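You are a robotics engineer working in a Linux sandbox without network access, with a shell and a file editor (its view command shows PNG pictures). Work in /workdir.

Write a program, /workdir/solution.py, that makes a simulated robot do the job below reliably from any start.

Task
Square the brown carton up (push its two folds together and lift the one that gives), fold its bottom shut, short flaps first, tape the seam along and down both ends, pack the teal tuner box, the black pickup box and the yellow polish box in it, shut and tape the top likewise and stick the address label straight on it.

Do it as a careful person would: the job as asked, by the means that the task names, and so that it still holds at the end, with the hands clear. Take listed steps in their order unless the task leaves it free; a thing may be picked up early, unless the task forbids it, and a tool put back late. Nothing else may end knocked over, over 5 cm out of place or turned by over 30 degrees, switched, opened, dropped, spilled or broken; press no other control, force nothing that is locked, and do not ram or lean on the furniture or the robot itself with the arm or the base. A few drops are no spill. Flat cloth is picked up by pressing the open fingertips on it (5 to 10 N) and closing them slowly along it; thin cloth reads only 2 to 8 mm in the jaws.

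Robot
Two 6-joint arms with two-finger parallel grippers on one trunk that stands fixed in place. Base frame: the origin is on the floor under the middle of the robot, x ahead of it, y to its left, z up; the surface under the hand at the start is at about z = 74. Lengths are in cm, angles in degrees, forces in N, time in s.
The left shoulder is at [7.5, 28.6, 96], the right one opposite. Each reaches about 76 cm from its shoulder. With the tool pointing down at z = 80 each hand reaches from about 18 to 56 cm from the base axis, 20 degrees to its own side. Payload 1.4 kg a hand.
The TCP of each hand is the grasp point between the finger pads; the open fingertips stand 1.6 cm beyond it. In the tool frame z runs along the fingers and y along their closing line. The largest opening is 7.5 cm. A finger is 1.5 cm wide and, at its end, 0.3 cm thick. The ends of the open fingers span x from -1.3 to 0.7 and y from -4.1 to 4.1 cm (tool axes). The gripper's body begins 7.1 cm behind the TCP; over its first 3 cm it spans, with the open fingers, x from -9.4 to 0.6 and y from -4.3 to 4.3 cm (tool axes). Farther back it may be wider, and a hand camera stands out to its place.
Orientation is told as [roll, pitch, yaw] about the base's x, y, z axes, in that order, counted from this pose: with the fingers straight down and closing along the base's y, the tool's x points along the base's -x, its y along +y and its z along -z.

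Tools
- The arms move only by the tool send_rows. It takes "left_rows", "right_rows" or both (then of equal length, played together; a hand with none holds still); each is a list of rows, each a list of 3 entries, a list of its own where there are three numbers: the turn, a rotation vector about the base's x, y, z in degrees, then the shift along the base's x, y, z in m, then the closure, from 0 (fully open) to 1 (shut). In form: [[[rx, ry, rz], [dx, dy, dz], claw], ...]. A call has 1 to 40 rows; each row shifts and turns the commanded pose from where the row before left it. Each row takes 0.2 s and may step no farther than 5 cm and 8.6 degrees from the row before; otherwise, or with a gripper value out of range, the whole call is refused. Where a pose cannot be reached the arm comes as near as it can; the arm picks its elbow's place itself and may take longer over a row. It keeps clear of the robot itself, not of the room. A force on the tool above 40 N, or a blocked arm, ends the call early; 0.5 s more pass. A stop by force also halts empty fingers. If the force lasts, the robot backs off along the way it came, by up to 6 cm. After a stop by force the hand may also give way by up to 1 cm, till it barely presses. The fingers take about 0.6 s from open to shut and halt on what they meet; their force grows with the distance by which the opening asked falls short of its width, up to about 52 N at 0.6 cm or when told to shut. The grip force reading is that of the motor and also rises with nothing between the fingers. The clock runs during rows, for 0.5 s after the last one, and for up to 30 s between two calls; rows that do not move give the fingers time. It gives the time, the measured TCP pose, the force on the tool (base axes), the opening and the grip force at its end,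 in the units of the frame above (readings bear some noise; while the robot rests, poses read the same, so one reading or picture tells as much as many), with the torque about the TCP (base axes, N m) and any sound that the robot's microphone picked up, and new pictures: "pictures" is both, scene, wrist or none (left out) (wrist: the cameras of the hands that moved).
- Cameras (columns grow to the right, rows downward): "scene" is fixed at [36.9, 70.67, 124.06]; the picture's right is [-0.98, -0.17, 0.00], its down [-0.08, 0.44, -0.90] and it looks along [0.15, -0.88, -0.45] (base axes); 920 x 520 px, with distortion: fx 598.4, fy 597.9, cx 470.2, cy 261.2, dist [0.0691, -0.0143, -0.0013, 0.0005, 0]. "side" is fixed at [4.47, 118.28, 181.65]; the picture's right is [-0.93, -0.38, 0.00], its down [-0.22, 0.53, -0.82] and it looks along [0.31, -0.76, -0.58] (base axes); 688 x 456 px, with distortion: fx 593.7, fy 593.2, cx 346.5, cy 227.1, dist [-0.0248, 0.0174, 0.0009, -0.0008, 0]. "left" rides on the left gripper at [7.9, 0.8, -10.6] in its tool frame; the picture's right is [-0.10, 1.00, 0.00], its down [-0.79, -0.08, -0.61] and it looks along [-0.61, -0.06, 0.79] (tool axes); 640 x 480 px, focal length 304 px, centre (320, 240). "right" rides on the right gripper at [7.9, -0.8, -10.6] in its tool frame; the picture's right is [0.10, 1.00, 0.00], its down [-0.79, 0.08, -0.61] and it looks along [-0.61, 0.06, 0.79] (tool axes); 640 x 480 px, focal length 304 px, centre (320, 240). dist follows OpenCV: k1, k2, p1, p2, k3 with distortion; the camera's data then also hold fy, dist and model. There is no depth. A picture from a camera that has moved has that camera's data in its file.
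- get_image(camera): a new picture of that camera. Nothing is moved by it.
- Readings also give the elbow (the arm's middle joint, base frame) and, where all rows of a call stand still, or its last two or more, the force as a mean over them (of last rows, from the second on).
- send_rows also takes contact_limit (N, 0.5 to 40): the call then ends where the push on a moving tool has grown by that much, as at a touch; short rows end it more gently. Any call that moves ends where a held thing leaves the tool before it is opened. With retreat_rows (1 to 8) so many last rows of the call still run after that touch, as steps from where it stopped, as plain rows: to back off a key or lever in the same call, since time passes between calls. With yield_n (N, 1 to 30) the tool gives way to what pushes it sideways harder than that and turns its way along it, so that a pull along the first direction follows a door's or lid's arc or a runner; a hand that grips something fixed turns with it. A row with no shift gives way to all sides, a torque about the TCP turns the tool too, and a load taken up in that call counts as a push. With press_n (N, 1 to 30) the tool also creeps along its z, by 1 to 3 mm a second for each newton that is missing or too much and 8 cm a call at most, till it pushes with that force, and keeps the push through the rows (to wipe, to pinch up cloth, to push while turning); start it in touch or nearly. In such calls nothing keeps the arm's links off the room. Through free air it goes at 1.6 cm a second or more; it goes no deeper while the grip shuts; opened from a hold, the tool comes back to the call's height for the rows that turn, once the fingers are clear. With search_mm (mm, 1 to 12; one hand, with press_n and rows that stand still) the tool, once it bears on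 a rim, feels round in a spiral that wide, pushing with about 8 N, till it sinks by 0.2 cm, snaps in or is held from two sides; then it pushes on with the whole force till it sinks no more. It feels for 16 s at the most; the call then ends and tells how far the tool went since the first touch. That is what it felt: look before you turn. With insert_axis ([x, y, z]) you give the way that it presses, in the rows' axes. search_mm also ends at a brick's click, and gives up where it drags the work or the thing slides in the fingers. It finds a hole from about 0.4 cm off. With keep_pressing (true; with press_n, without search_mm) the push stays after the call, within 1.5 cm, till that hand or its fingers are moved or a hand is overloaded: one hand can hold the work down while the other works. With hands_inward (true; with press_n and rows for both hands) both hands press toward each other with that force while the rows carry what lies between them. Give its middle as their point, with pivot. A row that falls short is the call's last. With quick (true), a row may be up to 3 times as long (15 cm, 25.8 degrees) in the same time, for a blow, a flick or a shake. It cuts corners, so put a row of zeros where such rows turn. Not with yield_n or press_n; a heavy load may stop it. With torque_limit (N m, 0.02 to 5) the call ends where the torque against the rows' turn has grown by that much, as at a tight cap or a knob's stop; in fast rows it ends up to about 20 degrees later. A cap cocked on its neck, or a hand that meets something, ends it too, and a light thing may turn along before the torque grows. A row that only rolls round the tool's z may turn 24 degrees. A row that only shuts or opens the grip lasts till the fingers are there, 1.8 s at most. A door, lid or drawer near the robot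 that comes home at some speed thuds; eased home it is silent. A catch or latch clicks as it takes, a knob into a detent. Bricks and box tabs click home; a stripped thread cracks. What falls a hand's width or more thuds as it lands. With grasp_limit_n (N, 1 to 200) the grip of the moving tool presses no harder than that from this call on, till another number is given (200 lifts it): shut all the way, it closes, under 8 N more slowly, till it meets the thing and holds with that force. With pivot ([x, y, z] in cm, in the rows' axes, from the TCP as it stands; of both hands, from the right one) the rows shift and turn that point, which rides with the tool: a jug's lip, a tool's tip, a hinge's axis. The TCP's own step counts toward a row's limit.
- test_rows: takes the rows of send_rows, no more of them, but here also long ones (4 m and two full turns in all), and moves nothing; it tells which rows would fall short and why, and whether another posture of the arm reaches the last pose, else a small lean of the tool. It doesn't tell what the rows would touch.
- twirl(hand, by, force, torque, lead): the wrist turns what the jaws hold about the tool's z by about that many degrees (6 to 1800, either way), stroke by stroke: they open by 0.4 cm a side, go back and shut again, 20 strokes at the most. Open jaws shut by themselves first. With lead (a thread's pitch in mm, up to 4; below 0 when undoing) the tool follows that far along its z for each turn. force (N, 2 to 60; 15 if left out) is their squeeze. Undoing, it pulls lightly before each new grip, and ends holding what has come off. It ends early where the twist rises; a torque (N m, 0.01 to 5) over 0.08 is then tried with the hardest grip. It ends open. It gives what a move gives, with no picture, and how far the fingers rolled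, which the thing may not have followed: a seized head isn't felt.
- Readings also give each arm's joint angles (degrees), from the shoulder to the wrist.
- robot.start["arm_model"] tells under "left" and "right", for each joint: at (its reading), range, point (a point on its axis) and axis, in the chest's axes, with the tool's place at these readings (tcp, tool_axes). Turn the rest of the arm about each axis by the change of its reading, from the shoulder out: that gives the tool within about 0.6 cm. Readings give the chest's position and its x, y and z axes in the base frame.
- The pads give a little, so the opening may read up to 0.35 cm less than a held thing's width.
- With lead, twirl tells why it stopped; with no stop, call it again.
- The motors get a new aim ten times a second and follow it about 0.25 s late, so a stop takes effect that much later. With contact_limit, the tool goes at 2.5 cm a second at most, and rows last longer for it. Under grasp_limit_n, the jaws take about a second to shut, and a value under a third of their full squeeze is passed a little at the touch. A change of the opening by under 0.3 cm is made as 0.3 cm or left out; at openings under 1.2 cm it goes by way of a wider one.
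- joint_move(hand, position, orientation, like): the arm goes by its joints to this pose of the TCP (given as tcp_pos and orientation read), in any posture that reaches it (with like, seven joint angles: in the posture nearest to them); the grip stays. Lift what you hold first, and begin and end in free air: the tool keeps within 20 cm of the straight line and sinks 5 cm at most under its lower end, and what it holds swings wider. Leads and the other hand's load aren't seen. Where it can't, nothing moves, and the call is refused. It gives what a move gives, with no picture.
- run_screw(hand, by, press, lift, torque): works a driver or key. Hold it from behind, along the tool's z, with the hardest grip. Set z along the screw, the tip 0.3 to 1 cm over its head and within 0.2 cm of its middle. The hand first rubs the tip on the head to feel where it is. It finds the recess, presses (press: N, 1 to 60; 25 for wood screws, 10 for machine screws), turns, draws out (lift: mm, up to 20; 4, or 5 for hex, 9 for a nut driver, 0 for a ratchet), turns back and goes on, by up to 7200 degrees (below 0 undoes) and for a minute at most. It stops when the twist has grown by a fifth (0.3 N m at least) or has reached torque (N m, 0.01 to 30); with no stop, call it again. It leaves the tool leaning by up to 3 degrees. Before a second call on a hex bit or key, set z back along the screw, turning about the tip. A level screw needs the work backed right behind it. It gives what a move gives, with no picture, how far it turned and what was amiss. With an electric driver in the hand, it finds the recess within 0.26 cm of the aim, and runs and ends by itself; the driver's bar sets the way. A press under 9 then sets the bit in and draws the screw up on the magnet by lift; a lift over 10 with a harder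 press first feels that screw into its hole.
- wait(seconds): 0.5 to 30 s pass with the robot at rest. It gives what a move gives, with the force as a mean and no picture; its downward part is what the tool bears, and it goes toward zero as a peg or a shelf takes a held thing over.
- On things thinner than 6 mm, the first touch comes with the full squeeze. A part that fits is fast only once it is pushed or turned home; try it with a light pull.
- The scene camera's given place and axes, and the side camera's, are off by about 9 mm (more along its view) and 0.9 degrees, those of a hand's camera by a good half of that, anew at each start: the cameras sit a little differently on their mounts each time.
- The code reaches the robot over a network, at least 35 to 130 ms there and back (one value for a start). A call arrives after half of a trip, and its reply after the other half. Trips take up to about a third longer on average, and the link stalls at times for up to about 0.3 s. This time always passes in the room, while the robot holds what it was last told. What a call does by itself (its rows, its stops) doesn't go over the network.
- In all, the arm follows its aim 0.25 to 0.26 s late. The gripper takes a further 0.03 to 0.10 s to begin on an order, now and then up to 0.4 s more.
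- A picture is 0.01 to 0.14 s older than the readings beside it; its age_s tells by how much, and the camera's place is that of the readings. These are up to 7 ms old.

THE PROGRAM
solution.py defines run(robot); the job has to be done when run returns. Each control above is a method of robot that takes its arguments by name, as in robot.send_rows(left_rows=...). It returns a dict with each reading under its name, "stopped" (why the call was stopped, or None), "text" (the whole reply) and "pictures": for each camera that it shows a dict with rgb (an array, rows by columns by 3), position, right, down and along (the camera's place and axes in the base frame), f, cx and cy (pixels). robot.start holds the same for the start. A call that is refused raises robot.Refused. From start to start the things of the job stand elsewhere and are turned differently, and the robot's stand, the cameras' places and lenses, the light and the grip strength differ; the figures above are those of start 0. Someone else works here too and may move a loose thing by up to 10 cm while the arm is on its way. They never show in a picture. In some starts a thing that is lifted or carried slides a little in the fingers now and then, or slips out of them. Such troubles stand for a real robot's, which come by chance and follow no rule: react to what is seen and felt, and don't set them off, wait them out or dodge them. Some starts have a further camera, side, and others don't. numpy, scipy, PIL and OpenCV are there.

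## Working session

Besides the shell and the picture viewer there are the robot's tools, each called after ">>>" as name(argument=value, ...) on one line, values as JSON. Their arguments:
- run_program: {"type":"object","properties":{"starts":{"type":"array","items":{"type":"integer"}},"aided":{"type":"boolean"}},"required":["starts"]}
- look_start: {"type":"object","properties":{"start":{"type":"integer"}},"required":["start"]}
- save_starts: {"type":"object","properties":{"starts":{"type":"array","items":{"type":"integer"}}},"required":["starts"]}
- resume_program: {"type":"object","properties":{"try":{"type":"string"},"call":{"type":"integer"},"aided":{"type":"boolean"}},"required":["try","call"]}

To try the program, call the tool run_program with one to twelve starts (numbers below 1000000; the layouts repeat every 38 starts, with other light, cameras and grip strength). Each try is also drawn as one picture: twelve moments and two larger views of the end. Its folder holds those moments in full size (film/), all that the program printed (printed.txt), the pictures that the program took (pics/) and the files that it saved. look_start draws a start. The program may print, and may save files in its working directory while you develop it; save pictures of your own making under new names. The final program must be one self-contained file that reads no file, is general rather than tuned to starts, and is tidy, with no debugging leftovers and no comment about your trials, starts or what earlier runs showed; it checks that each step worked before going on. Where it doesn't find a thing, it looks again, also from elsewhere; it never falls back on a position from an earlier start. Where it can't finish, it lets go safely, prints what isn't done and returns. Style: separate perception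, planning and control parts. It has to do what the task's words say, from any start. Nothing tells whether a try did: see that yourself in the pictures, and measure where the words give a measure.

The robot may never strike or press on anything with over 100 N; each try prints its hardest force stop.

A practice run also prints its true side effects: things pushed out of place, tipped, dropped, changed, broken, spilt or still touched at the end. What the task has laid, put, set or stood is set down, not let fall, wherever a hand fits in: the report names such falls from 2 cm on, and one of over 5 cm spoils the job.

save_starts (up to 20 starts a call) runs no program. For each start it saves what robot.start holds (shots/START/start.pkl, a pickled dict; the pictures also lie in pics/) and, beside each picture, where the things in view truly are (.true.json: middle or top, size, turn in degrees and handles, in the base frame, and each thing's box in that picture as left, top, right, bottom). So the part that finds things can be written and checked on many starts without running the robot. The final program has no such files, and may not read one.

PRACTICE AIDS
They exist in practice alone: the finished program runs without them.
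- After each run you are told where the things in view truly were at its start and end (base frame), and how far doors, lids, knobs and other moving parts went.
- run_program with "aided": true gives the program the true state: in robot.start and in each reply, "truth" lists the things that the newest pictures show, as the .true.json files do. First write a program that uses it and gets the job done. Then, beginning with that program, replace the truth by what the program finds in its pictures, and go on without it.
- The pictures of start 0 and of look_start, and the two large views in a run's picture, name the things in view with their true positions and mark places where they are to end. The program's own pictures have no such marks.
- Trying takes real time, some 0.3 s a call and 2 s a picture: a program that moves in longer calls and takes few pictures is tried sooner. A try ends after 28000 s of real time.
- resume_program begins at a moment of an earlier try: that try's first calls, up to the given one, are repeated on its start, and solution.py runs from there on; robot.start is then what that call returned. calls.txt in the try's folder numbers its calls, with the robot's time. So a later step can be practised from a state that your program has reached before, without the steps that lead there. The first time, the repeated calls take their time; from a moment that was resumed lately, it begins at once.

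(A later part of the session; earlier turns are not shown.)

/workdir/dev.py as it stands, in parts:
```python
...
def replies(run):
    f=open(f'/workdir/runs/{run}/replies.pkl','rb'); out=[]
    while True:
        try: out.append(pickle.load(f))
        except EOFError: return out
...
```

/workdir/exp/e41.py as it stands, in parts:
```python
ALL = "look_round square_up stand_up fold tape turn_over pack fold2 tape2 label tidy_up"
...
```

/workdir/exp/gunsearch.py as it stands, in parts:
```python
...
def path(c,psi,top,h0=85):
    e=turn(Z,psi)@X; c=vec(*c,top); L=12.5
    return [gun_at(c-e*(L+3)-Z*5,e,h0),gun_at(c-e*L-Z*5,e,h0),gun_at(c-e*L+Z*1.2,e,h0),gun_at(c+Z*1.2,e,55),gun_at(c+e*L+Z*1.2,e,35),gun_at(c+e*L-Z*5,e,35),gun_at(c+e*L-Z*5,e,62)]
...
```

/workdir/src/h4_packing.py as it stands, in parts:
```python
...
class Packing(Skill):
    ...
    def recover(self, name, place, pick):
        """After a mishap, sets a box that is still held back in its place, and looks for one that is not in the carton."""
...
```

>>> resume_program(try="runs/086_start14", call=220, aided=true)

```text
start 14: the program ran to its end; ended at 909 s after 213 calls; force stops 0; side effects: none; picture: runs/088_start14/film.png
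truly, at the start (base frame, cm): brown carton middle [47.8, 10.9, 74.2], turned -115.0 degrees; teal tuner box middle [43.5, -26.5, 76.0], turned -91.0 degrees; brown carton inside top [43.8, 12.8, 82.3], turned -115.0 degrees; black pickup box middle [33.6, -26.1, 75.7], turned -97.0 degrees; yellow polish box middle [52.6, -26.4, 75.7], turned 72.0 degrees; address label middle [63.3, -31.3, 81.5], turned -107.0 degrees; brown carton right wall middle [39.7, -6.3, 74.5], turned to 2.0 degrees (shut 90.0, open 0.0); brown carton back bottom flap middle [32.7, 0.3, 75.1], turned to 0.0 degrees (shut 90.0, open 0.0); brown carton front bottom flap middle [39.5, 14.8, 74.2], turned to 0.0 degrees (shut 90.0, open 0.0); brown carton left bottom flap middle [41.2, 17.3, 74.8], turned to 0.0 degrees (shut 90.0, open 0.0); brown carton right top flap middle [47.6, -10.1, 74.5], turned to -0.0 degrees (shut 90.0, open 0.0); brown carton back wall middle [41.0, -3.6, 75.1], turned to 178.0 degrees (shut 90.0, open 0.0); brown carton right bottom flap middle [31.8, -2.6, 74.5], turned to -0.0 degrees (shut 90.0, open 0.0); brown carton back top flap middle [49.2, -7.5, 75.1], turned to 0.0 degrees (shut 90.0, open 0.0); brown carton left wall middle [49.1, 13.6, 74.8], turned to 2.0 degrees (shut 90.0, open 0.0); brown carton front top flap middle [56.1, 7.0, 74.2], turned to 0.0 degrees (shut 90.0, open 0.0)
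truly, at the end (base frame, cm): brown carton middle [47.2, -6.1, 79.2], turned -143.0 degrees; teal tuner box middle [41.0, 5.7, 76.7], turned -142.0 degrees; yellow polish box middle [45.9, -2.5, 80.0], turned 36.0 degrees; address label middle [40.3, 2.9, 84.5], turned -55.0 degrees; red tape gun middle [47.1, 33.2, 76.9], turned -1.0 degrees; grey bar magnet middle [37.5, 48.5, 74.4], turned -90.0 degrees; brown carton right top flap middle [36.6, -3.9, 83.9], turned to 89.8 degrees (shut 90.0, open 0.0); brown carton back top flap middle [39.7, 3.6, 84.3], turned to 90.1 degrees (shut 90.0, open 0.0); brown carton back wall middle [37.2, 6.8, 79.2], turned to 90.6 degrees (shut 90.0, open 0.0); grey bar magnet middle [42.5, 48.5, 74.4], turned -90.0 degrees; brown carton right wall middle [33.3, -6.4, 79.2], turned to 89.4 degrees (shut 90.0, open 0.0); wound coil middle [49.0, 48.0, 74.7], turned -90.0 degrees; brown carton left top flap middle [47.9, 4.7, 83.9], turned to 89.8 degrees (shut 90.0, open 0.0); brown carton front top flap middle [44.8, -2.9, 84.3], turned to 90.1 degrees (shut 90.0, open 0.0); brown carton left wall middle [51.1, 7.1, 79.2], turned to 89.4 degrees (shut 90.0, open 0.0); wound coil middle [55.0, 48.0, 74.7], turned -90.0 degrees
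truly, parts that move: brown carton right wall turns from 90 (shut) to 0 (open) degrees: 2 at the start, 2 to 89.5 on the way, 89.4 at the end; brown carton back bottom flap turns from 90 (shut) to 0 (open) degrees: 0 at the start, 0 to 90.3 on the way, 90 at the end; brown carton front bottom flap turns from 90 (shut) to 0 (open) degrees: 0 at the start, 0 to 90.2 on the way, 90 at the end; brown carton left bottom flap turns from 90 (shut) to 0 (open) degrees: 0 at the start, 0 to 90 on the way, 89.7 at the end; brown carton right top flap turns from 90 (shut) to 0 (open) degrees: -0 at the start, -1.4 to 96.6 on the way, 89.8 at the end; brown carton back wall turns from 90 (shut) to 0 (open) degrees: 178 at the start, 90.5 to 178 on the way, 90.6 at the end; brown carton right bottom flap turns from 90 (shut) to 0 (open) degrees: -0 at the start, -0 to 90 on the way, 89.7 at the end; brown carton back top flap turns from 90 (shut) to 0 (open) degrees: 0 at the start, -2.4 to 90.3 on the way, 90.1 at the end
all done
```

```bash
cd /workdir && cat lg.sh; grep -v "^#" runs/088_start14/log.txt | grep -v "agree \[" | cut -c1-190 | head -90; grep "stopped\|heard" runs/088_start14/log.txt | cut -c1-170 | grep -v rip
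```

```text
#!/bin/bash
# lg.sh RUN START FROM [TO] : part of a log, compact
sed -n "/$3/,/${4:-XXXX}/p" /workdir/runs/$1_start$2/log.txt | sed 's/  */ /g; s/\[ /[/g; s/\. / /g; s/\.\]/]/g' | cut -c1-${W:-150}
== turn_over from call 220 cpu 1
   clamp [3. 8. 6.] [ 3. -8.  6.] -> [43.5 -1. ] 38 cpu 0.51
   SEEN [42.8  0.1 79.3] 36.9 shear 0 [0 0 0 3] agree 0.19 views 2 cpu 0.96
   TRUE [42.7  0.4 79.2] 38.0 up 0 wall 89.5 B [90, 90, 90, 90] T [0, 0, 1, 0]
   shift left [42.8  0.1] 37 -> [43.5 -1. ] 38 tool z [ 0.  0. -1.] cpu 0.12
   SEEN [43.4 -1.2 79.3] 37.5 shear 0 [0 0 0 3] agree 0.18 views 2 cpu 0.58
   TRUE [43.4 -1.  79.2] 38.0 up 0 wall 89.5 B [90, 90, 90, 90] T [0, 0, 1, 0]
== pack from call 250 cpu 6
   note teal tuner box [ 43.5 -26.4] 89 err [ 0.1 -0. ] 0.4
   note teal tuner box [ 43.4 -26.4] 90 err [ 0. -0.] 0.7
   in carton teal tuner box [ 2.5  3.1 -2.6] 3
   note black pickup box [ 33.5 -26.4] 84 err [ 0.  -0.4] 0.7
   note black pickup box [ 33.5 -26. ] 84 err [0. 0.] 0.7
   in carton black pickup box [ 2.7 -1.8 -2.8] 0
   note yellow polish box [ 52.6 -26.3] 73 err [0.1 0. ] 0.5
   note yellow polish box [ 52.4 -26.2] 73 err [-0.1  0.1] 1.2
   in carton yellow polish box [ 1.3 -2.7  0.7] 0
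   SEEN [42.4 -0.1 79.3] 38.9 shear 0 [0 0 0 0] agree 0.19 views 2 cpu 0.59
   TRUE [42.4  0.1 79.2] 39.0 up 0 wall 89.5 B [90, 90, 90, 90] T [0, -1, -1, 0]
== fold2 from call 292 cpu 10
   after span [ 0.1 -0.  -0.4] [-0.1  0.1  0.1]
   TRUE [42.4  0.1 79.2] 39.0 up 0 wall 89.5 B [90, 90, 90, 90] T [94, 94, -1, 0]
   SEEN [42.4  0.3 79.3] 38.8 shear 0 [93 93  0  0] agree 0.21 views 1 cpu 0.41
   TRUE [42.4  0.1 79.2] 39.0 up 0 wall 89.5 B [90, 90, 90, 90] T [94, 94, -1, 0]
   after far_flap [ 0.  -0.2 -0.1] [-0.2  0.2  0.4]
   TRUE [42.2  0.2 79.2] 38.0 up 0 wall 89.5 B [90, 90, 90, 90] T [87, 86, 44, 0]
   SEEN [42.3  0.2 79.3] 38.3 shear 0 [81 90  0 54] agree 0.3 views 1 cpu 0.47
   TRUE [42.2  0.2 79.2] 38.0 up 0 wall 89.5 B [90, 90, 90, 90] T [87, 86, 44, 0]
   after near_flap [-0.2  0.2  0. ] [ 0.  -0.   0.2]
   TRUE [42.1  0.5 79.2] 37.0 up 0 wall 89.5 B [90, 90, 90, 90] T [87, 88, 42, 51]
   SEEN [42.2  0.5 79.3] 37.4 shear 0 [87 87 51 42] agree 0.28 views 2 cpu 1.01
   TRUE [42.1  0.5 79.2] 37.0 up 0 wall 89.5 B [90, 90, 90, 90] T [87, 88, 42, 51]
== tape2 from call 329 cpu 22
   SEEN [42.1  0.2 79.3] 37.2 shear 0 [90 90 90 90] agree 0.27 views 1 cpu 0.42
   TRUE [42.1  0.5 79.2] 37.0 up 0 wall 89.5 B [90, 90, 90, 90] T [90, 90, 90, 89]
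   after hold_down [-0.2 -0.2 -0.4] [-0.7 -1.4 -0.1]
   TRUE [42.1  0.5 79.2] 37.0 up 0 wall 89.5 B [90, 90, 90, 90] T [90, 90, 90, 89]
   note tape gun [33.4 25. ] 53 err [-0.1 -0.3] -0.3
   note tape gun [32.7 24.6] 54 err [-0.8 -0.7] 0.6
   stroke miss [1.2 0.  0. ] R [-1.3 -0.5  0.2] felt [ 6.5 -0.2 -0.7]
   stroke miss [ 1.1  0.3 -0.3] R [-1.4 -0.5  0.1] felt [ 7.1 -3.6 -2.5]
   stroke miss [-0.   0.2 -0.1] R [-1.3 -0.5  0.1] felt [ 0.5 -5.6 -4. ]
   stroke miss [-0.2 -1.   1.1] R [-1.3 -0.6  0.1] felt [-0.5  6.1 -5.9]
   stroke miss [-0.8 -1.   1.1] R [-1.3 -0.6  0.1] felt [ 0.5  4.4 -8. ]
   stroke miss [-0.4 -0.3  0.4] R [-0.3 -1.2 -0.1] felt [ 1.9  2.5 -7.3]
   stroke miss [ 0.8 -0.6 -0.3] R [-0.3 -1.2 -0.1] felt [-0.5  0.9  0.5]
   stroke miss [ 0.3 -0.4 -0. ] R [-0.4 -1.1 -0.1] felt [-7.5  1.   0.4]
   stroke miss [ 0.2 -0.4  0.2] R [-0.4 -1.1 -0.1] felt [-7.5  1.   0.1]
   stroke miss [-0.4  0.2 -0.1] R [-0.4 -1.1 -0.1] felt [0.6 0.6 1. ]
   note tape gun [34.5 24.5] 53 err [-0.9 -0.9] 0.0
   note tape gun [35.3 25.2] 52 err [-0.1 -0.2] -0.6
   SEEN [42.2  0.5 79.3] 37.1 shear 0 [87 84 60 84] agree 0.2 views 2 cpu 0.72
   TRUE [42.2  0.5 79.2] 37.0 up 0 wall 89.4 B [90, 90, 90, 90] T [90, 90, 90, 90]
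   TAPE [0.2, 0.25, 0.59, 0.78, 0.77, 0.82, 0.87, 0.89, 0.92, 0.91, 0.91, 0.93, 0.38, 0.37, 0.36] views 4
== label from call 381 cpu 27
   note address label [ 63.3 -31.2] -17 err [0.1 0. ] 0.4
   note address label [ 63.2 -31.1] -16 err [-0.   0.1] 0.9
   label [ -6.7 -32.5   7.7] -55.05 35
   label [-0.1  3.2  5.2] -2.05 0
   label [-0.1  3.2  5.2] -2.05 0
== tidy_up from call 420 cpu 31
   swing [50.9 34.1] -1 cpu 0.04
   note tape gun [35.4 25.6] 53 err [0.  0.2] -0.3
   note tape gun [35.3 25.2] 52 err [-0.1 -0.2] -0.6
   note tape gun [47.2 33.3] -1 err [ 0.2 -0. ] 0.1
   note tape gun [47.  33.3] -1 err [ 0. -0.] -0.2
== end from call 433 cpu 32
#366 t780 l [31.9 18.  80.6] F3 g2.17 w 89.4  heard: snap
```

View /workdir/runs/088_start14/film.png

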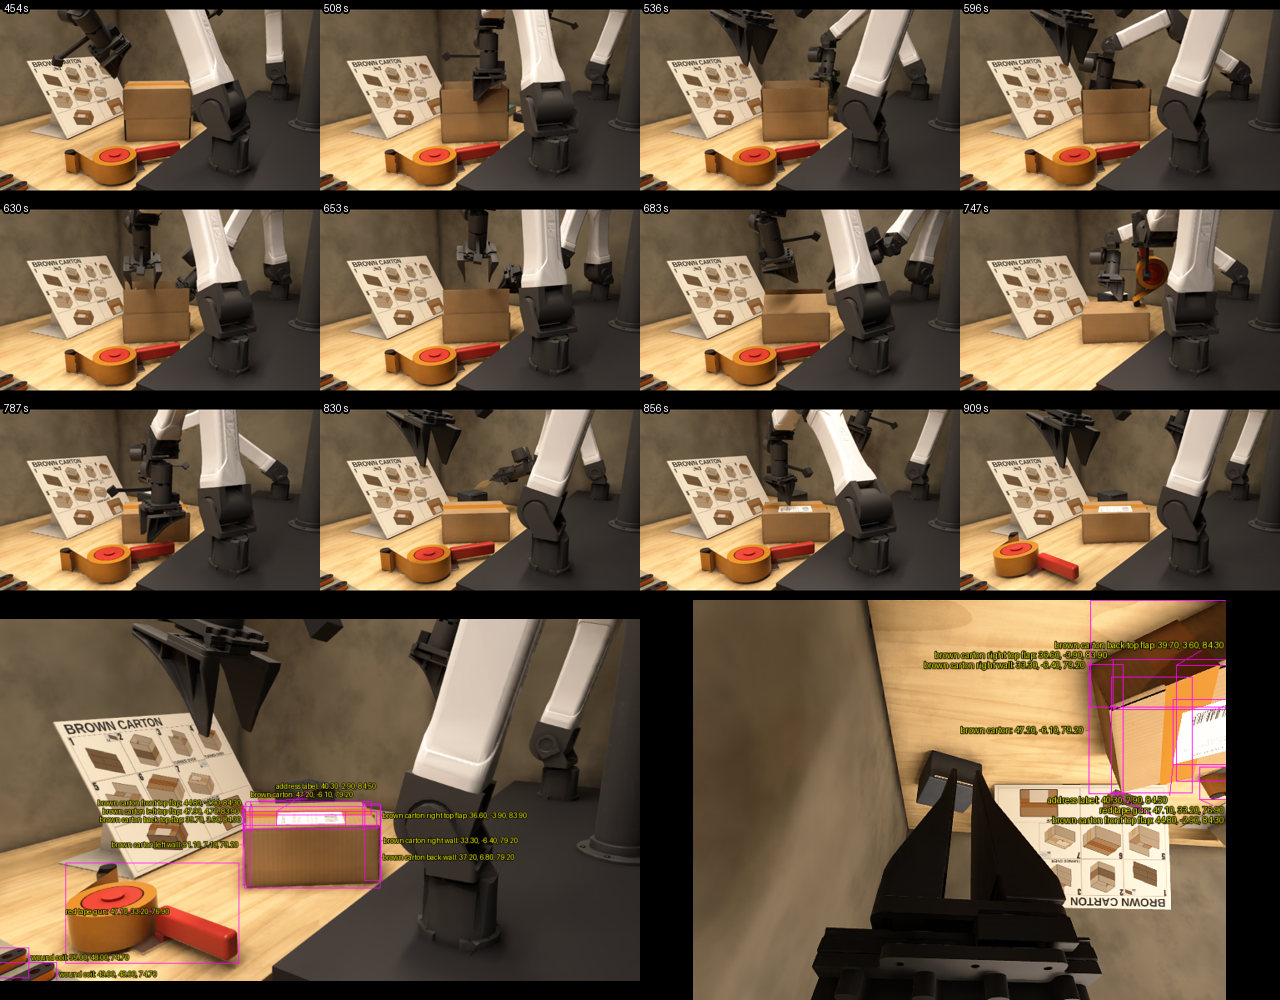

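```bash
cd /workdir
W=170 ./lg.sh 088 14 "== tape2" "== label" | grep "^#" | sed -n 7,40p; python3 - <<'E'
import sys; sys.path.insert(0,'/workdir')
from dev import *
for n,r,T in replies('088_start14'):
    if 338<=n<=370:
        g=T.get('red tape gun'); 
        if g and g['n']==n: print(n,g['centre'],g['yaw'],g.get('tilt'),end=' | ')
E
```

```text
#338 t712 l [30.3 18.7 80.7] F3 g6.0 w 89.5 
#340 t714 l [30.2 18.6 74.7] F2 g6.0 w 89.5 
#341 t714 l [30.4 18.5 74.7] F2 g6.0 w 89.5 
#342 t715 l [30.4 18.5 74.7] F2 g6.0 w 89.5 
#343 t717 l [30.3 18.6 74.7] F1 g2.17 w 89.5 
#344 t719 l [30.1 18.7 81.7] F7 g2.17 w 89.4 
#345 t726 l [27.4 -10.1 99.5] F1 g2.17 w 89.4 
#346 t727 l [29.1 -8.8 99.4] F5 g2.17 w 89.4 
#347 t728 l [29.2 -8.9 100.3] F7 g2.17 w 89.4 
#348 t728 l [29.4 -9 100.9] F3 g2.17 w 89.4 
#349 t729 l [29.2 -9.1 100.6] F3 g2.17 w 89.4 
#350 t730 l [30.4 -8.1 100.7] F9 g2.2 r [45.2 2.8 84.7] F15 g4.71 w 89.4 heard: rip
#351 t733 l [30.3 -8.1 104.3] F9 g2.2 r [45.2 2.7 84.7] F16 g4.71 w 89.4 heard: snap, rip, rip
#352 t736 l [32 -6.9 107.8] F5 g2.17 r [45.4 2.9 84.7] F16 g4.71 w 89.4 
#353 t738 l [32 -7 107.2] F6 g2.17 r [45.4 2.8 84.7] F15 g4.71 w 89.4 heard: rip
#354 t740 l [35.1 -5.6 107.3] F3 g2.17 r [45.4 2.8 84.7] F15 g4.71 w 89.4 heard: rip
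#355 t747 r [44.1 -5.7 84.3] F13 g0.0 w 89.4 
#356 t752 l [48.8 2.4 106.1] F6 g2.17 r [44 -5.7 84.2] F12 g0.0 w 89.4 heard: rip, rip, rip, rip
#357 t758 l [61.4 12 102.3] F6 g2.17 r [44 -5.6 84.2] F13 g0.0 w 89.4 heard: rip, rip, rip
#358 t761 l [65.7 15.3 98.9] F7 g2.17 r [44 -5.6 84.2] F13 g0.0 w 89.4 
#359 t762 l [65.7 15.4 98.6] F4 g2.17 w 89.4 
#360 t763 l [65.7 15.5 98.5] F5 g2.17 w 89.4 
#361 t764 l [65.7 15.6 98.4] F5 g2.17 w 89.4 
#362 t765 l [64.9 14.8 98.3] F11 g2.2 r [44.1 -5.6 84.3] F13 g0.0 w 89.4 heard: rip
#363 t767 l [64.8 14.8 94.7] F8 g2.2 r [44.1 -5.6 84.3] F13 g0.0 w 89.4 heard: rip, snap, rip
#364 t772 l [63.6 14 97.1] F6 g2.2 r [44 -5.6 84.3] F13 g0.0 w 89.4 heard: rip
#365 t773 r [43.5 -4.9 86.5] F6 g0.0 w 89.4 
#366 t780 l [31.9 18 80.6] F3 g2.17 w 89.4 heard: snap
#367 t780 l [31.7 18.6 80.6] F5 g2.17 w 89.4 
#368 t781 l [32 18.5 80.8] F5 g2.17 w 89.4 
#369 t782 l [32.1 18.5 80.9] F4 g2.17 w 89.4 
#370 t784 l [32.3 18.6 74.9] F0 g2.17 w 89.4 
#371 t786 l [32.4 18.7 74.9] F3 g5.97 w 89.4 
#372 t787 l [32.2 18.9 80.9] F2 g5.97 w 89.4 
338 [33.6, 25.2, 76.9] 53.0 0 | 340 [33.6, 25.2, 76.9] 53.0 0 | 341 [33.6, 25.2, 76.9] 53.0 0 | 342 [33.6, 25.2, 76.9] 53.0 0 | 343 [33.5, 25.4, 76.9] 53.0 0 | 344 [33.2, 25.5, 83.7] 53.0 1 | 345 [24.8, -10.1, 92.0] -63.0 95 | 346 [26.6, -8.8, 91.8] -63.0 95 | 347 [26.7, -9.1, 92.7] -65.0 97 | 348 [27.0, -9.3, 93.3] -66.0 98 | 349 [27.0, -9.4, 93.1] -65.0 98 | 350 [27.7, -8.8, 93.2] -65.0 98 | 351 [27.6, -8.7, 96.8] -66.0 97 | 352 [29.5, -7.3, 100.2] -68.0 97 | 353 [29.8, -7.6, 100.0] -65.0 100 | 354 [32.4, -6.2, 100.2] -87.0 98 | 355 [32.4, -6.1, 100.2] -87.0 97 | 356 [43.7, 0.9, 100.5] -139.0 92 | 357 [54.8, 9.5, 98.8] -142.0 91 | 358 [59.2, 12.7, 95.4] -141.0 92 | 359 [59.1, 12.8, 95.4] -141.0 91 | 360 [59.0, 12.8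, 95.2] -142.0 91 | 361 [59.0, 12.9, 95.1] -142.0 90 | 362 [58.6, 12.8, 94.9] -141.0 91 | 363 [58.5, 12.8, 91.4] -141.0 91 | 364 [57.6, 12.1, 92.2] -144.0 90 | 365 [57.6, 12.2, 92.2] -144.0 90 | 366 [35.2, 25.0, 82.5] 53.0 2 | 367 [34.9, 25.3, 82.5] 52.0 1 | 368 [35.2, 25.3, 82.8] 52.0 1 | 369 [35.3, 25.3, 82.9] 52.0 1 | 370 [35.4, 25.4, 77.0] 53.0 1 | 
```

```bash
cd /workdir && python3 - <<'E'
import sys; sys.path.insert(0,'/workdir')
from dev import *
print([r.get('heard') for n,r,T in replies('088_start14') if n in (349,351,363)])
E
cat src/h2_folding.py src/f2_flaps.py; sed -n '/^def rig/,$p' src/x_dev.py | grep -n "noted" 
```

```text
[None, 'snap, rip, rip', 'rip, snap, rip']


# ---------------------------------------------------------------- control: folding the flaps

FULL_GRIP = 200.0
BENT = 22


class Folding(Skill):
    """Folds the four flaps of the carton's upper end in and holds them down."""

    def fold(self):
        """Goes on from the state in which the flaps were last seen, till the long ones lie half shut over the short ones."""
        near, far = self.eyes.flaps[1]
        if far < BENT:
            if self.eyes.carton.shear > NEARLY_SQUARE:
                self.square_by_flaps()
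            self.span()
        if min(near, far) < BENT:
            self.near_flap(self.far_flap())
        self.eyes.standing(HALF_SHUT, FAR_BENT, SHORT_BENT)
        if self.eyes.flaps[1].min() < BENT:
            raise Trouble("the long flaps do not stay bent")

    def short_flaps(self):
        """Folds them in, one with each hand. Returns the aims of both."""
        arms = self.arms
        left, right = plan_short_flaps(self.room, self.eyes.carton)
        arms.travel("left", left[0])
        arms.travel("right", right[0])
        arms.move({"left": left[1], "right": right[1]})
        arms.settle(*SIDE)
        arms.move({"left": left[2:], "right": right[2:]}, 1.0)
        return left, right

    def square_by_flaps(self):
        """Folds the short flaps in once, which takes the shear out of the carton."""
        self.arms.move({hand: [aim.away(0) for aim in aims[7:3:-1]] + [aims[4].away(Z * 5)] for hand, aims in zip(SIDE, self.short_flaps())}, 1.2)
        self.eyes.standing(SHORT_BENT)

    def span(self):
        """Folds the short flaps in, and leaves the open left hand holding them with a fingertip on each."""
        arms, carton = self.arms, self.eyes.carton
        left, right = self.short_flaps()
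        arms.move({"left": [left[5].away(0), left[4].away(0), left[3].away(Z), span_aim(carton, 28, 0)]}, 1.2)
        arms.settle("left")
        arms.move({"left": [span_aim(carton, *station) for station in ((45, 0.2), (60, 0.5), (76, 0.9), (93, 1.0))]}, 1.0)
        seam = carton.pose.R[:, 0]
        arms.move({"left": arms.aim["left"].changed(push=-Z * 6, point=vec(0.7, 0, 1.6)),
                   "right": [right[7].away(shift) for shift in (0, Z * 2 - seam * 2, Z * 9 - seam * 6)]}, 1.5)

    def far_flap(self):
        """Bends the far long flap over the short ones; the right hand keeps hold of it. Returns that hand's aims."""
        arms, start = self.arms, self.eyes.flaps[1, 1] * (self.eyes.flaps[1, 1] >= BENT)
        carton = self.eyes.carton if start else self.eyes.standing((90, 0), hands=["right"])
        far = plan_far_flap(self.room, carton, start, arms.posture("left"))
        arms.travel("right", far[0])
        arms.move({"right": far[1]}, 1.2)
        arms.settle("right")
        arms.grip("right", 0.0, grasp_limit_n=FULL_GRIP)
        if arms.gap("right") < CARD / 3:
            raise Trouble("the hand does not get hold of the far flap")
        arms.move({"right": far[3:5]}, 1.0)
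        if np.linalg.norm(arms.miss("right")) > 2.0:
            raise Trouble("the far flap is caught")
        arms.move({"right": far[5]}, 1.0)
        if not start:
            arms.withdraw("left", 12)
        return far

    def near_flap(self, far):
        """Bends the near long flap down while the right hand braces the carton by the far one, and then the far one too."""
        arms, carton = self.arms, self.eyes.standing(FAR_BENT, hands=["left"])
        near = plan_near_flap(self.room, carton, far[5:])
        arms.travel("left", near[0])
        arms.move({"left": near[1]}, 1.2)
        arms.settle("left")
        against = [far[5].changed(push=far[5].push - aim.push * vec(0.9, 0.9, 0)) for aim in near[2:]]
        arms.move({"left": near[2:], "right": against}, 0.8)
        pin = near[-1].closed_on_point(1.0).changed(push=-Z * 11)
        arms.move({"left": pin}, 0.8)
        arms.move({"right": far[6:]}, 0.8, rest=15)
        arms.move({"right": [aim.away(0) for aim in (far[8], far[7], far[4].changed(gap=3.5))]}, 1.0)
        arms.withdraw("right", 5)
        arms.move({"left": [near[-1]] + [aim.away(0) for aim in near[7:4:-1]] + [near[5].away(Z * 4 + carton.pose.R[:, 1] * 2)]}, 1.2)

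    def hold_down(self):
        """Leaves the right hand pressing on the seam; returns its aims for moving beside it."""
        arms = self.arms
        hold, aside = plan_hold(self.room, self.eyes.carton, self.eyes.flaps[1, 1])
        arms.travel("left", REST["left"])
        arms.travel("right", hold[0])
        arms.settle("right")
        arms.move({"right": hold[1:]}, 0.8)
        before = self.eyes.carton.pose
        shift, spin = before.gap(self.eyes.standing(SHUT, hands=["left"]).pose)
        if np.linalg.norm(arms.miss("right")) > 1.6 or self.eyes.flaps[1].min() < 65 or shift > 1.5 or spin > 6:
            raise Trouble("the flaps do not go down")
        return aside


# ---------------------------------------------------------------- planning: folding the flaps

CREASE_TORQUE = (31.0, 46.0)
NEARLY_SQUARE = 5
SPAN_OFFSET = 2.4
HOLD_FORCE = 15.0
HOLD_REACH = 6.7
PINCHED_UP_TO = 45
AJAR = 2.0


def crease_force(axis, angle, reach):
    return CREASE_TORQUE[axis] / reach * np.interp(angle, (0, 11, 60), (0, 1, 0.8))


def squared(carton, angle):
    """The carton, as its short flaps force it square when they are folded in by an angle."""
    return Carton(carton.pose, carton.shear * np.interp(angle, (10, 40), (1, 0)), carton.below)


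def fold_options(carton, axis, side, stations, offsets):
    """Ways to fold a flap with the pad of the outer finger; stations are (angle, reach from the hinge, gap)."""
    upright = squared(carton, 25).flap(axis, side, 0)
    across, out = upright.R[:, 0], upright.R[:, 2]
    tilts = [(tilt, fade) for tilt in range(-48, 49, 12) for fade in (0, 0.004)[:1 + (abs(tilt) > 20)]]
    for offset, camera, (tilt, fade), lean, growth in itertools.product(offsets, (1, -1), tilts, (0, 12, 24, 36), (0, 0.15, 0.3)):
        aims = []
        for angle, reach, gap in stations:
            flap = squared(carton, angle).flap(axis, side, angle)
            axes = turn(across, lean + growth * angle) @ turn(out, tilt * (1 - fade * angle)) @ tool_axes(-Z, camera * across)
            outer = np.sign(axes[:, 1] @ out)
            corner = vec(-0.3 - np.sign(round(axes[2, 0], 3)), outer * (gap / 2 + 0.25 * (lean + (1 + growth) * angle > 90)), 1.6)
            push = -flap.R[:, 2] * crease_force(axis, angle, reach)
            place = flap(0, reach, CARD / 2) + carton.pose.R[:, 1 - axis] * offset
            aims.append(Aim.at(place, axes, corner, push, gap))
        beside = aims[0].away(out * (aims[0].gap / 2 - 0.5))
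        yield lean / 60 + growth / 2 + abs(tilt) / 150 + abs(offset - offsets[0]) / 10, [beside.away(Z * 3.5), beside] + aims


def span_aim(carton, angle, load=1.0):
    """The open left hand with one fingertip on the left short flap; at 90 degrees the other meets the right one."""
    flap = squared(carton, 90).flap(0, 1, angle)
    side = carton.pose.R[:, 1]
    axes = turn(carton.pose.R[:, 0], -28) @ tool_axes(-Z, side)
    corner = vec(0.7, FULL_GAP / 2, 1.6)
    reach = WALL_HALF[0] - FULL_GAP / 2
    return Aim.at(flap(SPAN_OFFSET, reach, CARD / 2), axes, corner, -flap.R[:, 2] * load * crease_force(0, angle, reach), FULL_GAP)


def far_flap_angles(start):
    return [max(angle, min(start, PINCHED_UP_TO)) for angle in (0, 18, 35, PINCHED_UP_TO, PINCHED_UP_TO + 3, 60, 73, 86)]


def pinch_options(carton, start):
    """Ways for the right hand to take the far long flap by its corner, turn it, and push it on with the jaws ajar."""
    seam = carton.pose.R[:, 0]
    for tilt in range(50, 76, 5):
        aims = []
        for angle in far_flap_angles(start):
            flap, held = carton.flap(1, -1, angle), carton.flap(1, -1, min(angle, PINCHED_UP_TO))
            axes = turn(held.R[:, 2], tilt) @ tool_axes(-held.R[:, 1], -seam)
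            if angle <= PINCHED_UP_TO:
                aims.append(Aim.at(flap(0, 6.6, 0) - seam * 9.4, axes, vec(-0.3, 0, 0.3), -Z * max(0, angle - 20) / 3.5, 0.0))
            else:
                pad = vec(0.7, np.sign(axes[:, 1] @ held.R[:, 2]) * AJAR / 2, 1.6)
                push = -unit(flap.R[:, 2] + Z / 2) * (crease_force(1, angle, 6.2) + (angle - 40) / 15)
                aims.append(Aim.at(flap(0, 6.2, CARD / 2) - seam * 8.2, axes, pad, push, AJAR))
        around = aims[0].changed(gap=3.0)
        yield abs(tilt - 60) / 20, [around.away(-around.pose.R[:, 2] * 4.5), around] + aims


def pressing_aim(carton, axes, along, across, height, force):
    """A shut hand's aim that presses its lowest corner on the shut flaps, or stands over them."""
    corner = vec(-0.3 - np.sign(axes[2, 0]), -0.25 * np.sign(axes[2, 1]), 1.6)
    return Aim.at(carton.pose(along, across, SHUT_HEIGHT + height), axes, corner, -Z * force, 0.0)


def holding_aim(carton, along, lean, stagger, angles, force):
    """The open right hand with a fingertip on each long flap, the far one farther along the seam by stagger."""
    near, far = (carton.flap(1, side, angle)(0, HOLD_REACH, CARD / 2) + carton.pose.R[:, 0] * (along - side * stagger / 2)
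                 for side, angle in zip((1, -1), angles))
    closing = unit(near - far)
    axes = turn(closing, -lean) @ tool_axes(-Z, np.cross(Z, closing))
    return Aim.at((near + far) / 2, axes, vec(0.7, 0, 1.6), -Z * force, min(FULL_GAP, np.linalg.norm(near - far)) if force else FULL_GAP)


def hold_stations(far):
    """How far the hand has turned, the angles of the near and the far flap, and the force, while both are pressed down."""
    return (0, (48, np.clip(far, 28, 48)), 0.0), (0, (62, 54), 4.0), (0.4, (77, 73), 9.0), (1, (90, 90), HOLD_FORCE)


def hold_options(carton, stations):
    """Ways to press both long flaps down together; the hand turns as they sink, to keep its arm beside the seam."""
    for along, lean, stagger in itertools.product((5, 3, 7, 1), (42, 34, 48), (3.0, 3.8)):
        aims = [holding_aim(carton, along, lean, stagger * share, angles, force) for share, angles, force in stations]
        yield abs(along - 5) / 8 + abs(stagger - 3) / 2 + abs(lean - 42) / 30, [aims[0].away(Z * 4)] + aims + [aims[-1].away(Z * 1.5)]


def aside_options(carton, lifted):
    """Ways for that hand to make way for the roller and press on the far flap, beside the seam."""
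    for along, way, lean, twist in itertools.product((2, -1, -4), (240, 255), (20, 30, 40), (-30, 0, 30, 60, 90)):
        axes = carton.pose.R @ turn(Z, way) @ turn(Y, lean) @ turn(Z, twist) @ TOOL_DOWN
        over, down = (pressing_aim(carton, axes, along, -5.2, *station) for station in ((1.5, 0), (0, HOLD_FORCE)))
        yield (lean + abs(twist - 30) / 6) / 60 + abs(along - 2) / 6, [lifted.toward(over, 0.5), over, down]


def plan_short_flaps(room, carton):
    """The aims with which the left and the right hand fold the short flaps in."""
    stations = {"left": [(angle, 6.4, 4.0) for angle in (0, 20, 40, 60, 75, 75, 75)],
                "right": [(0, 6.6, 3.8), (20, 6.6, 3.8), (40, 6.6, 3.8), (60, 6.4, 3.8), (78, 6.1, 3.8), (90, 5.3, 1.5), (102, 4.6, 1.5)]}
    touched = {hand: [squared(carton, angle).blocks(max(20, angle)) for angle, _, _ in some[:1] * 2 + some] for hand, some in stations.items()}
    offsets = [2.5, 1.5, 3.5] if carton.shear <= NEARLY_SQUARE else [1.5, 0.5, 2.5]
    left = room.choose("left", fold_options(carton, 0, 1, stations["left"], offsets[:2]), ignore=[CARTON], touched=touched["left"])
    others = [aim.posture("left") for aim in left[:-1] + [span_aim(carton, 92)]]
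    right = room.choose("right", fold_options(carton, 0, -1, stations["right"], offsets), others, ignore=[CARTON], touched=touched["right"])
    return left, right


def plan_far_flap(room, carton, start, left):
    """The right hand's aims at the far long flap: near it, about it, and at each of its angles. The last come with the near flap down."""
    angles = [start] * 2 + far_flap_angles(start)
    touched = [carton.blocks(92, (-4, angle))[:-1] if angle <= PINCHED_UP_TO else [] for angle in angles]
    others = [left if angle <= PINCHED_UP_TO else None for angle in angles]
    return room.choose("right", pinch_options(carton, start), others, ignore=[CARTON], touched=touched, enough=2.5)


def plan_near_flap(room, carton, far):
    """The left hand's aims that push the near long flap down while the right hand holds the far one, and keep it down after."""
    stations = [(angle, reach, 4.5) for angle, reach in ((0, 6.9), (12, 7.0), (24, 7.0), (38, 7.0), (56, 6.8), (74, 6.5), (91, 6.2))]
    touched = [carton.blocks(92, (max(20, angle), PINCHED_UP_TO)) for angle, _, _ in stations[:1] * 2 + stations]
    right = [aim.posture("right") for aim in far]
    options = fold_options(carton, 1, 1, stations, [-1, 1, 3])
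    return room.choose("left", options, right[:1] * 8 + [Sweep(right)], ignore=[CARTON], touched=touched, enough=2.0)
10:    def noted(eyes, r, name, pose):
13:    watch(Eyes, "note", noted)
```

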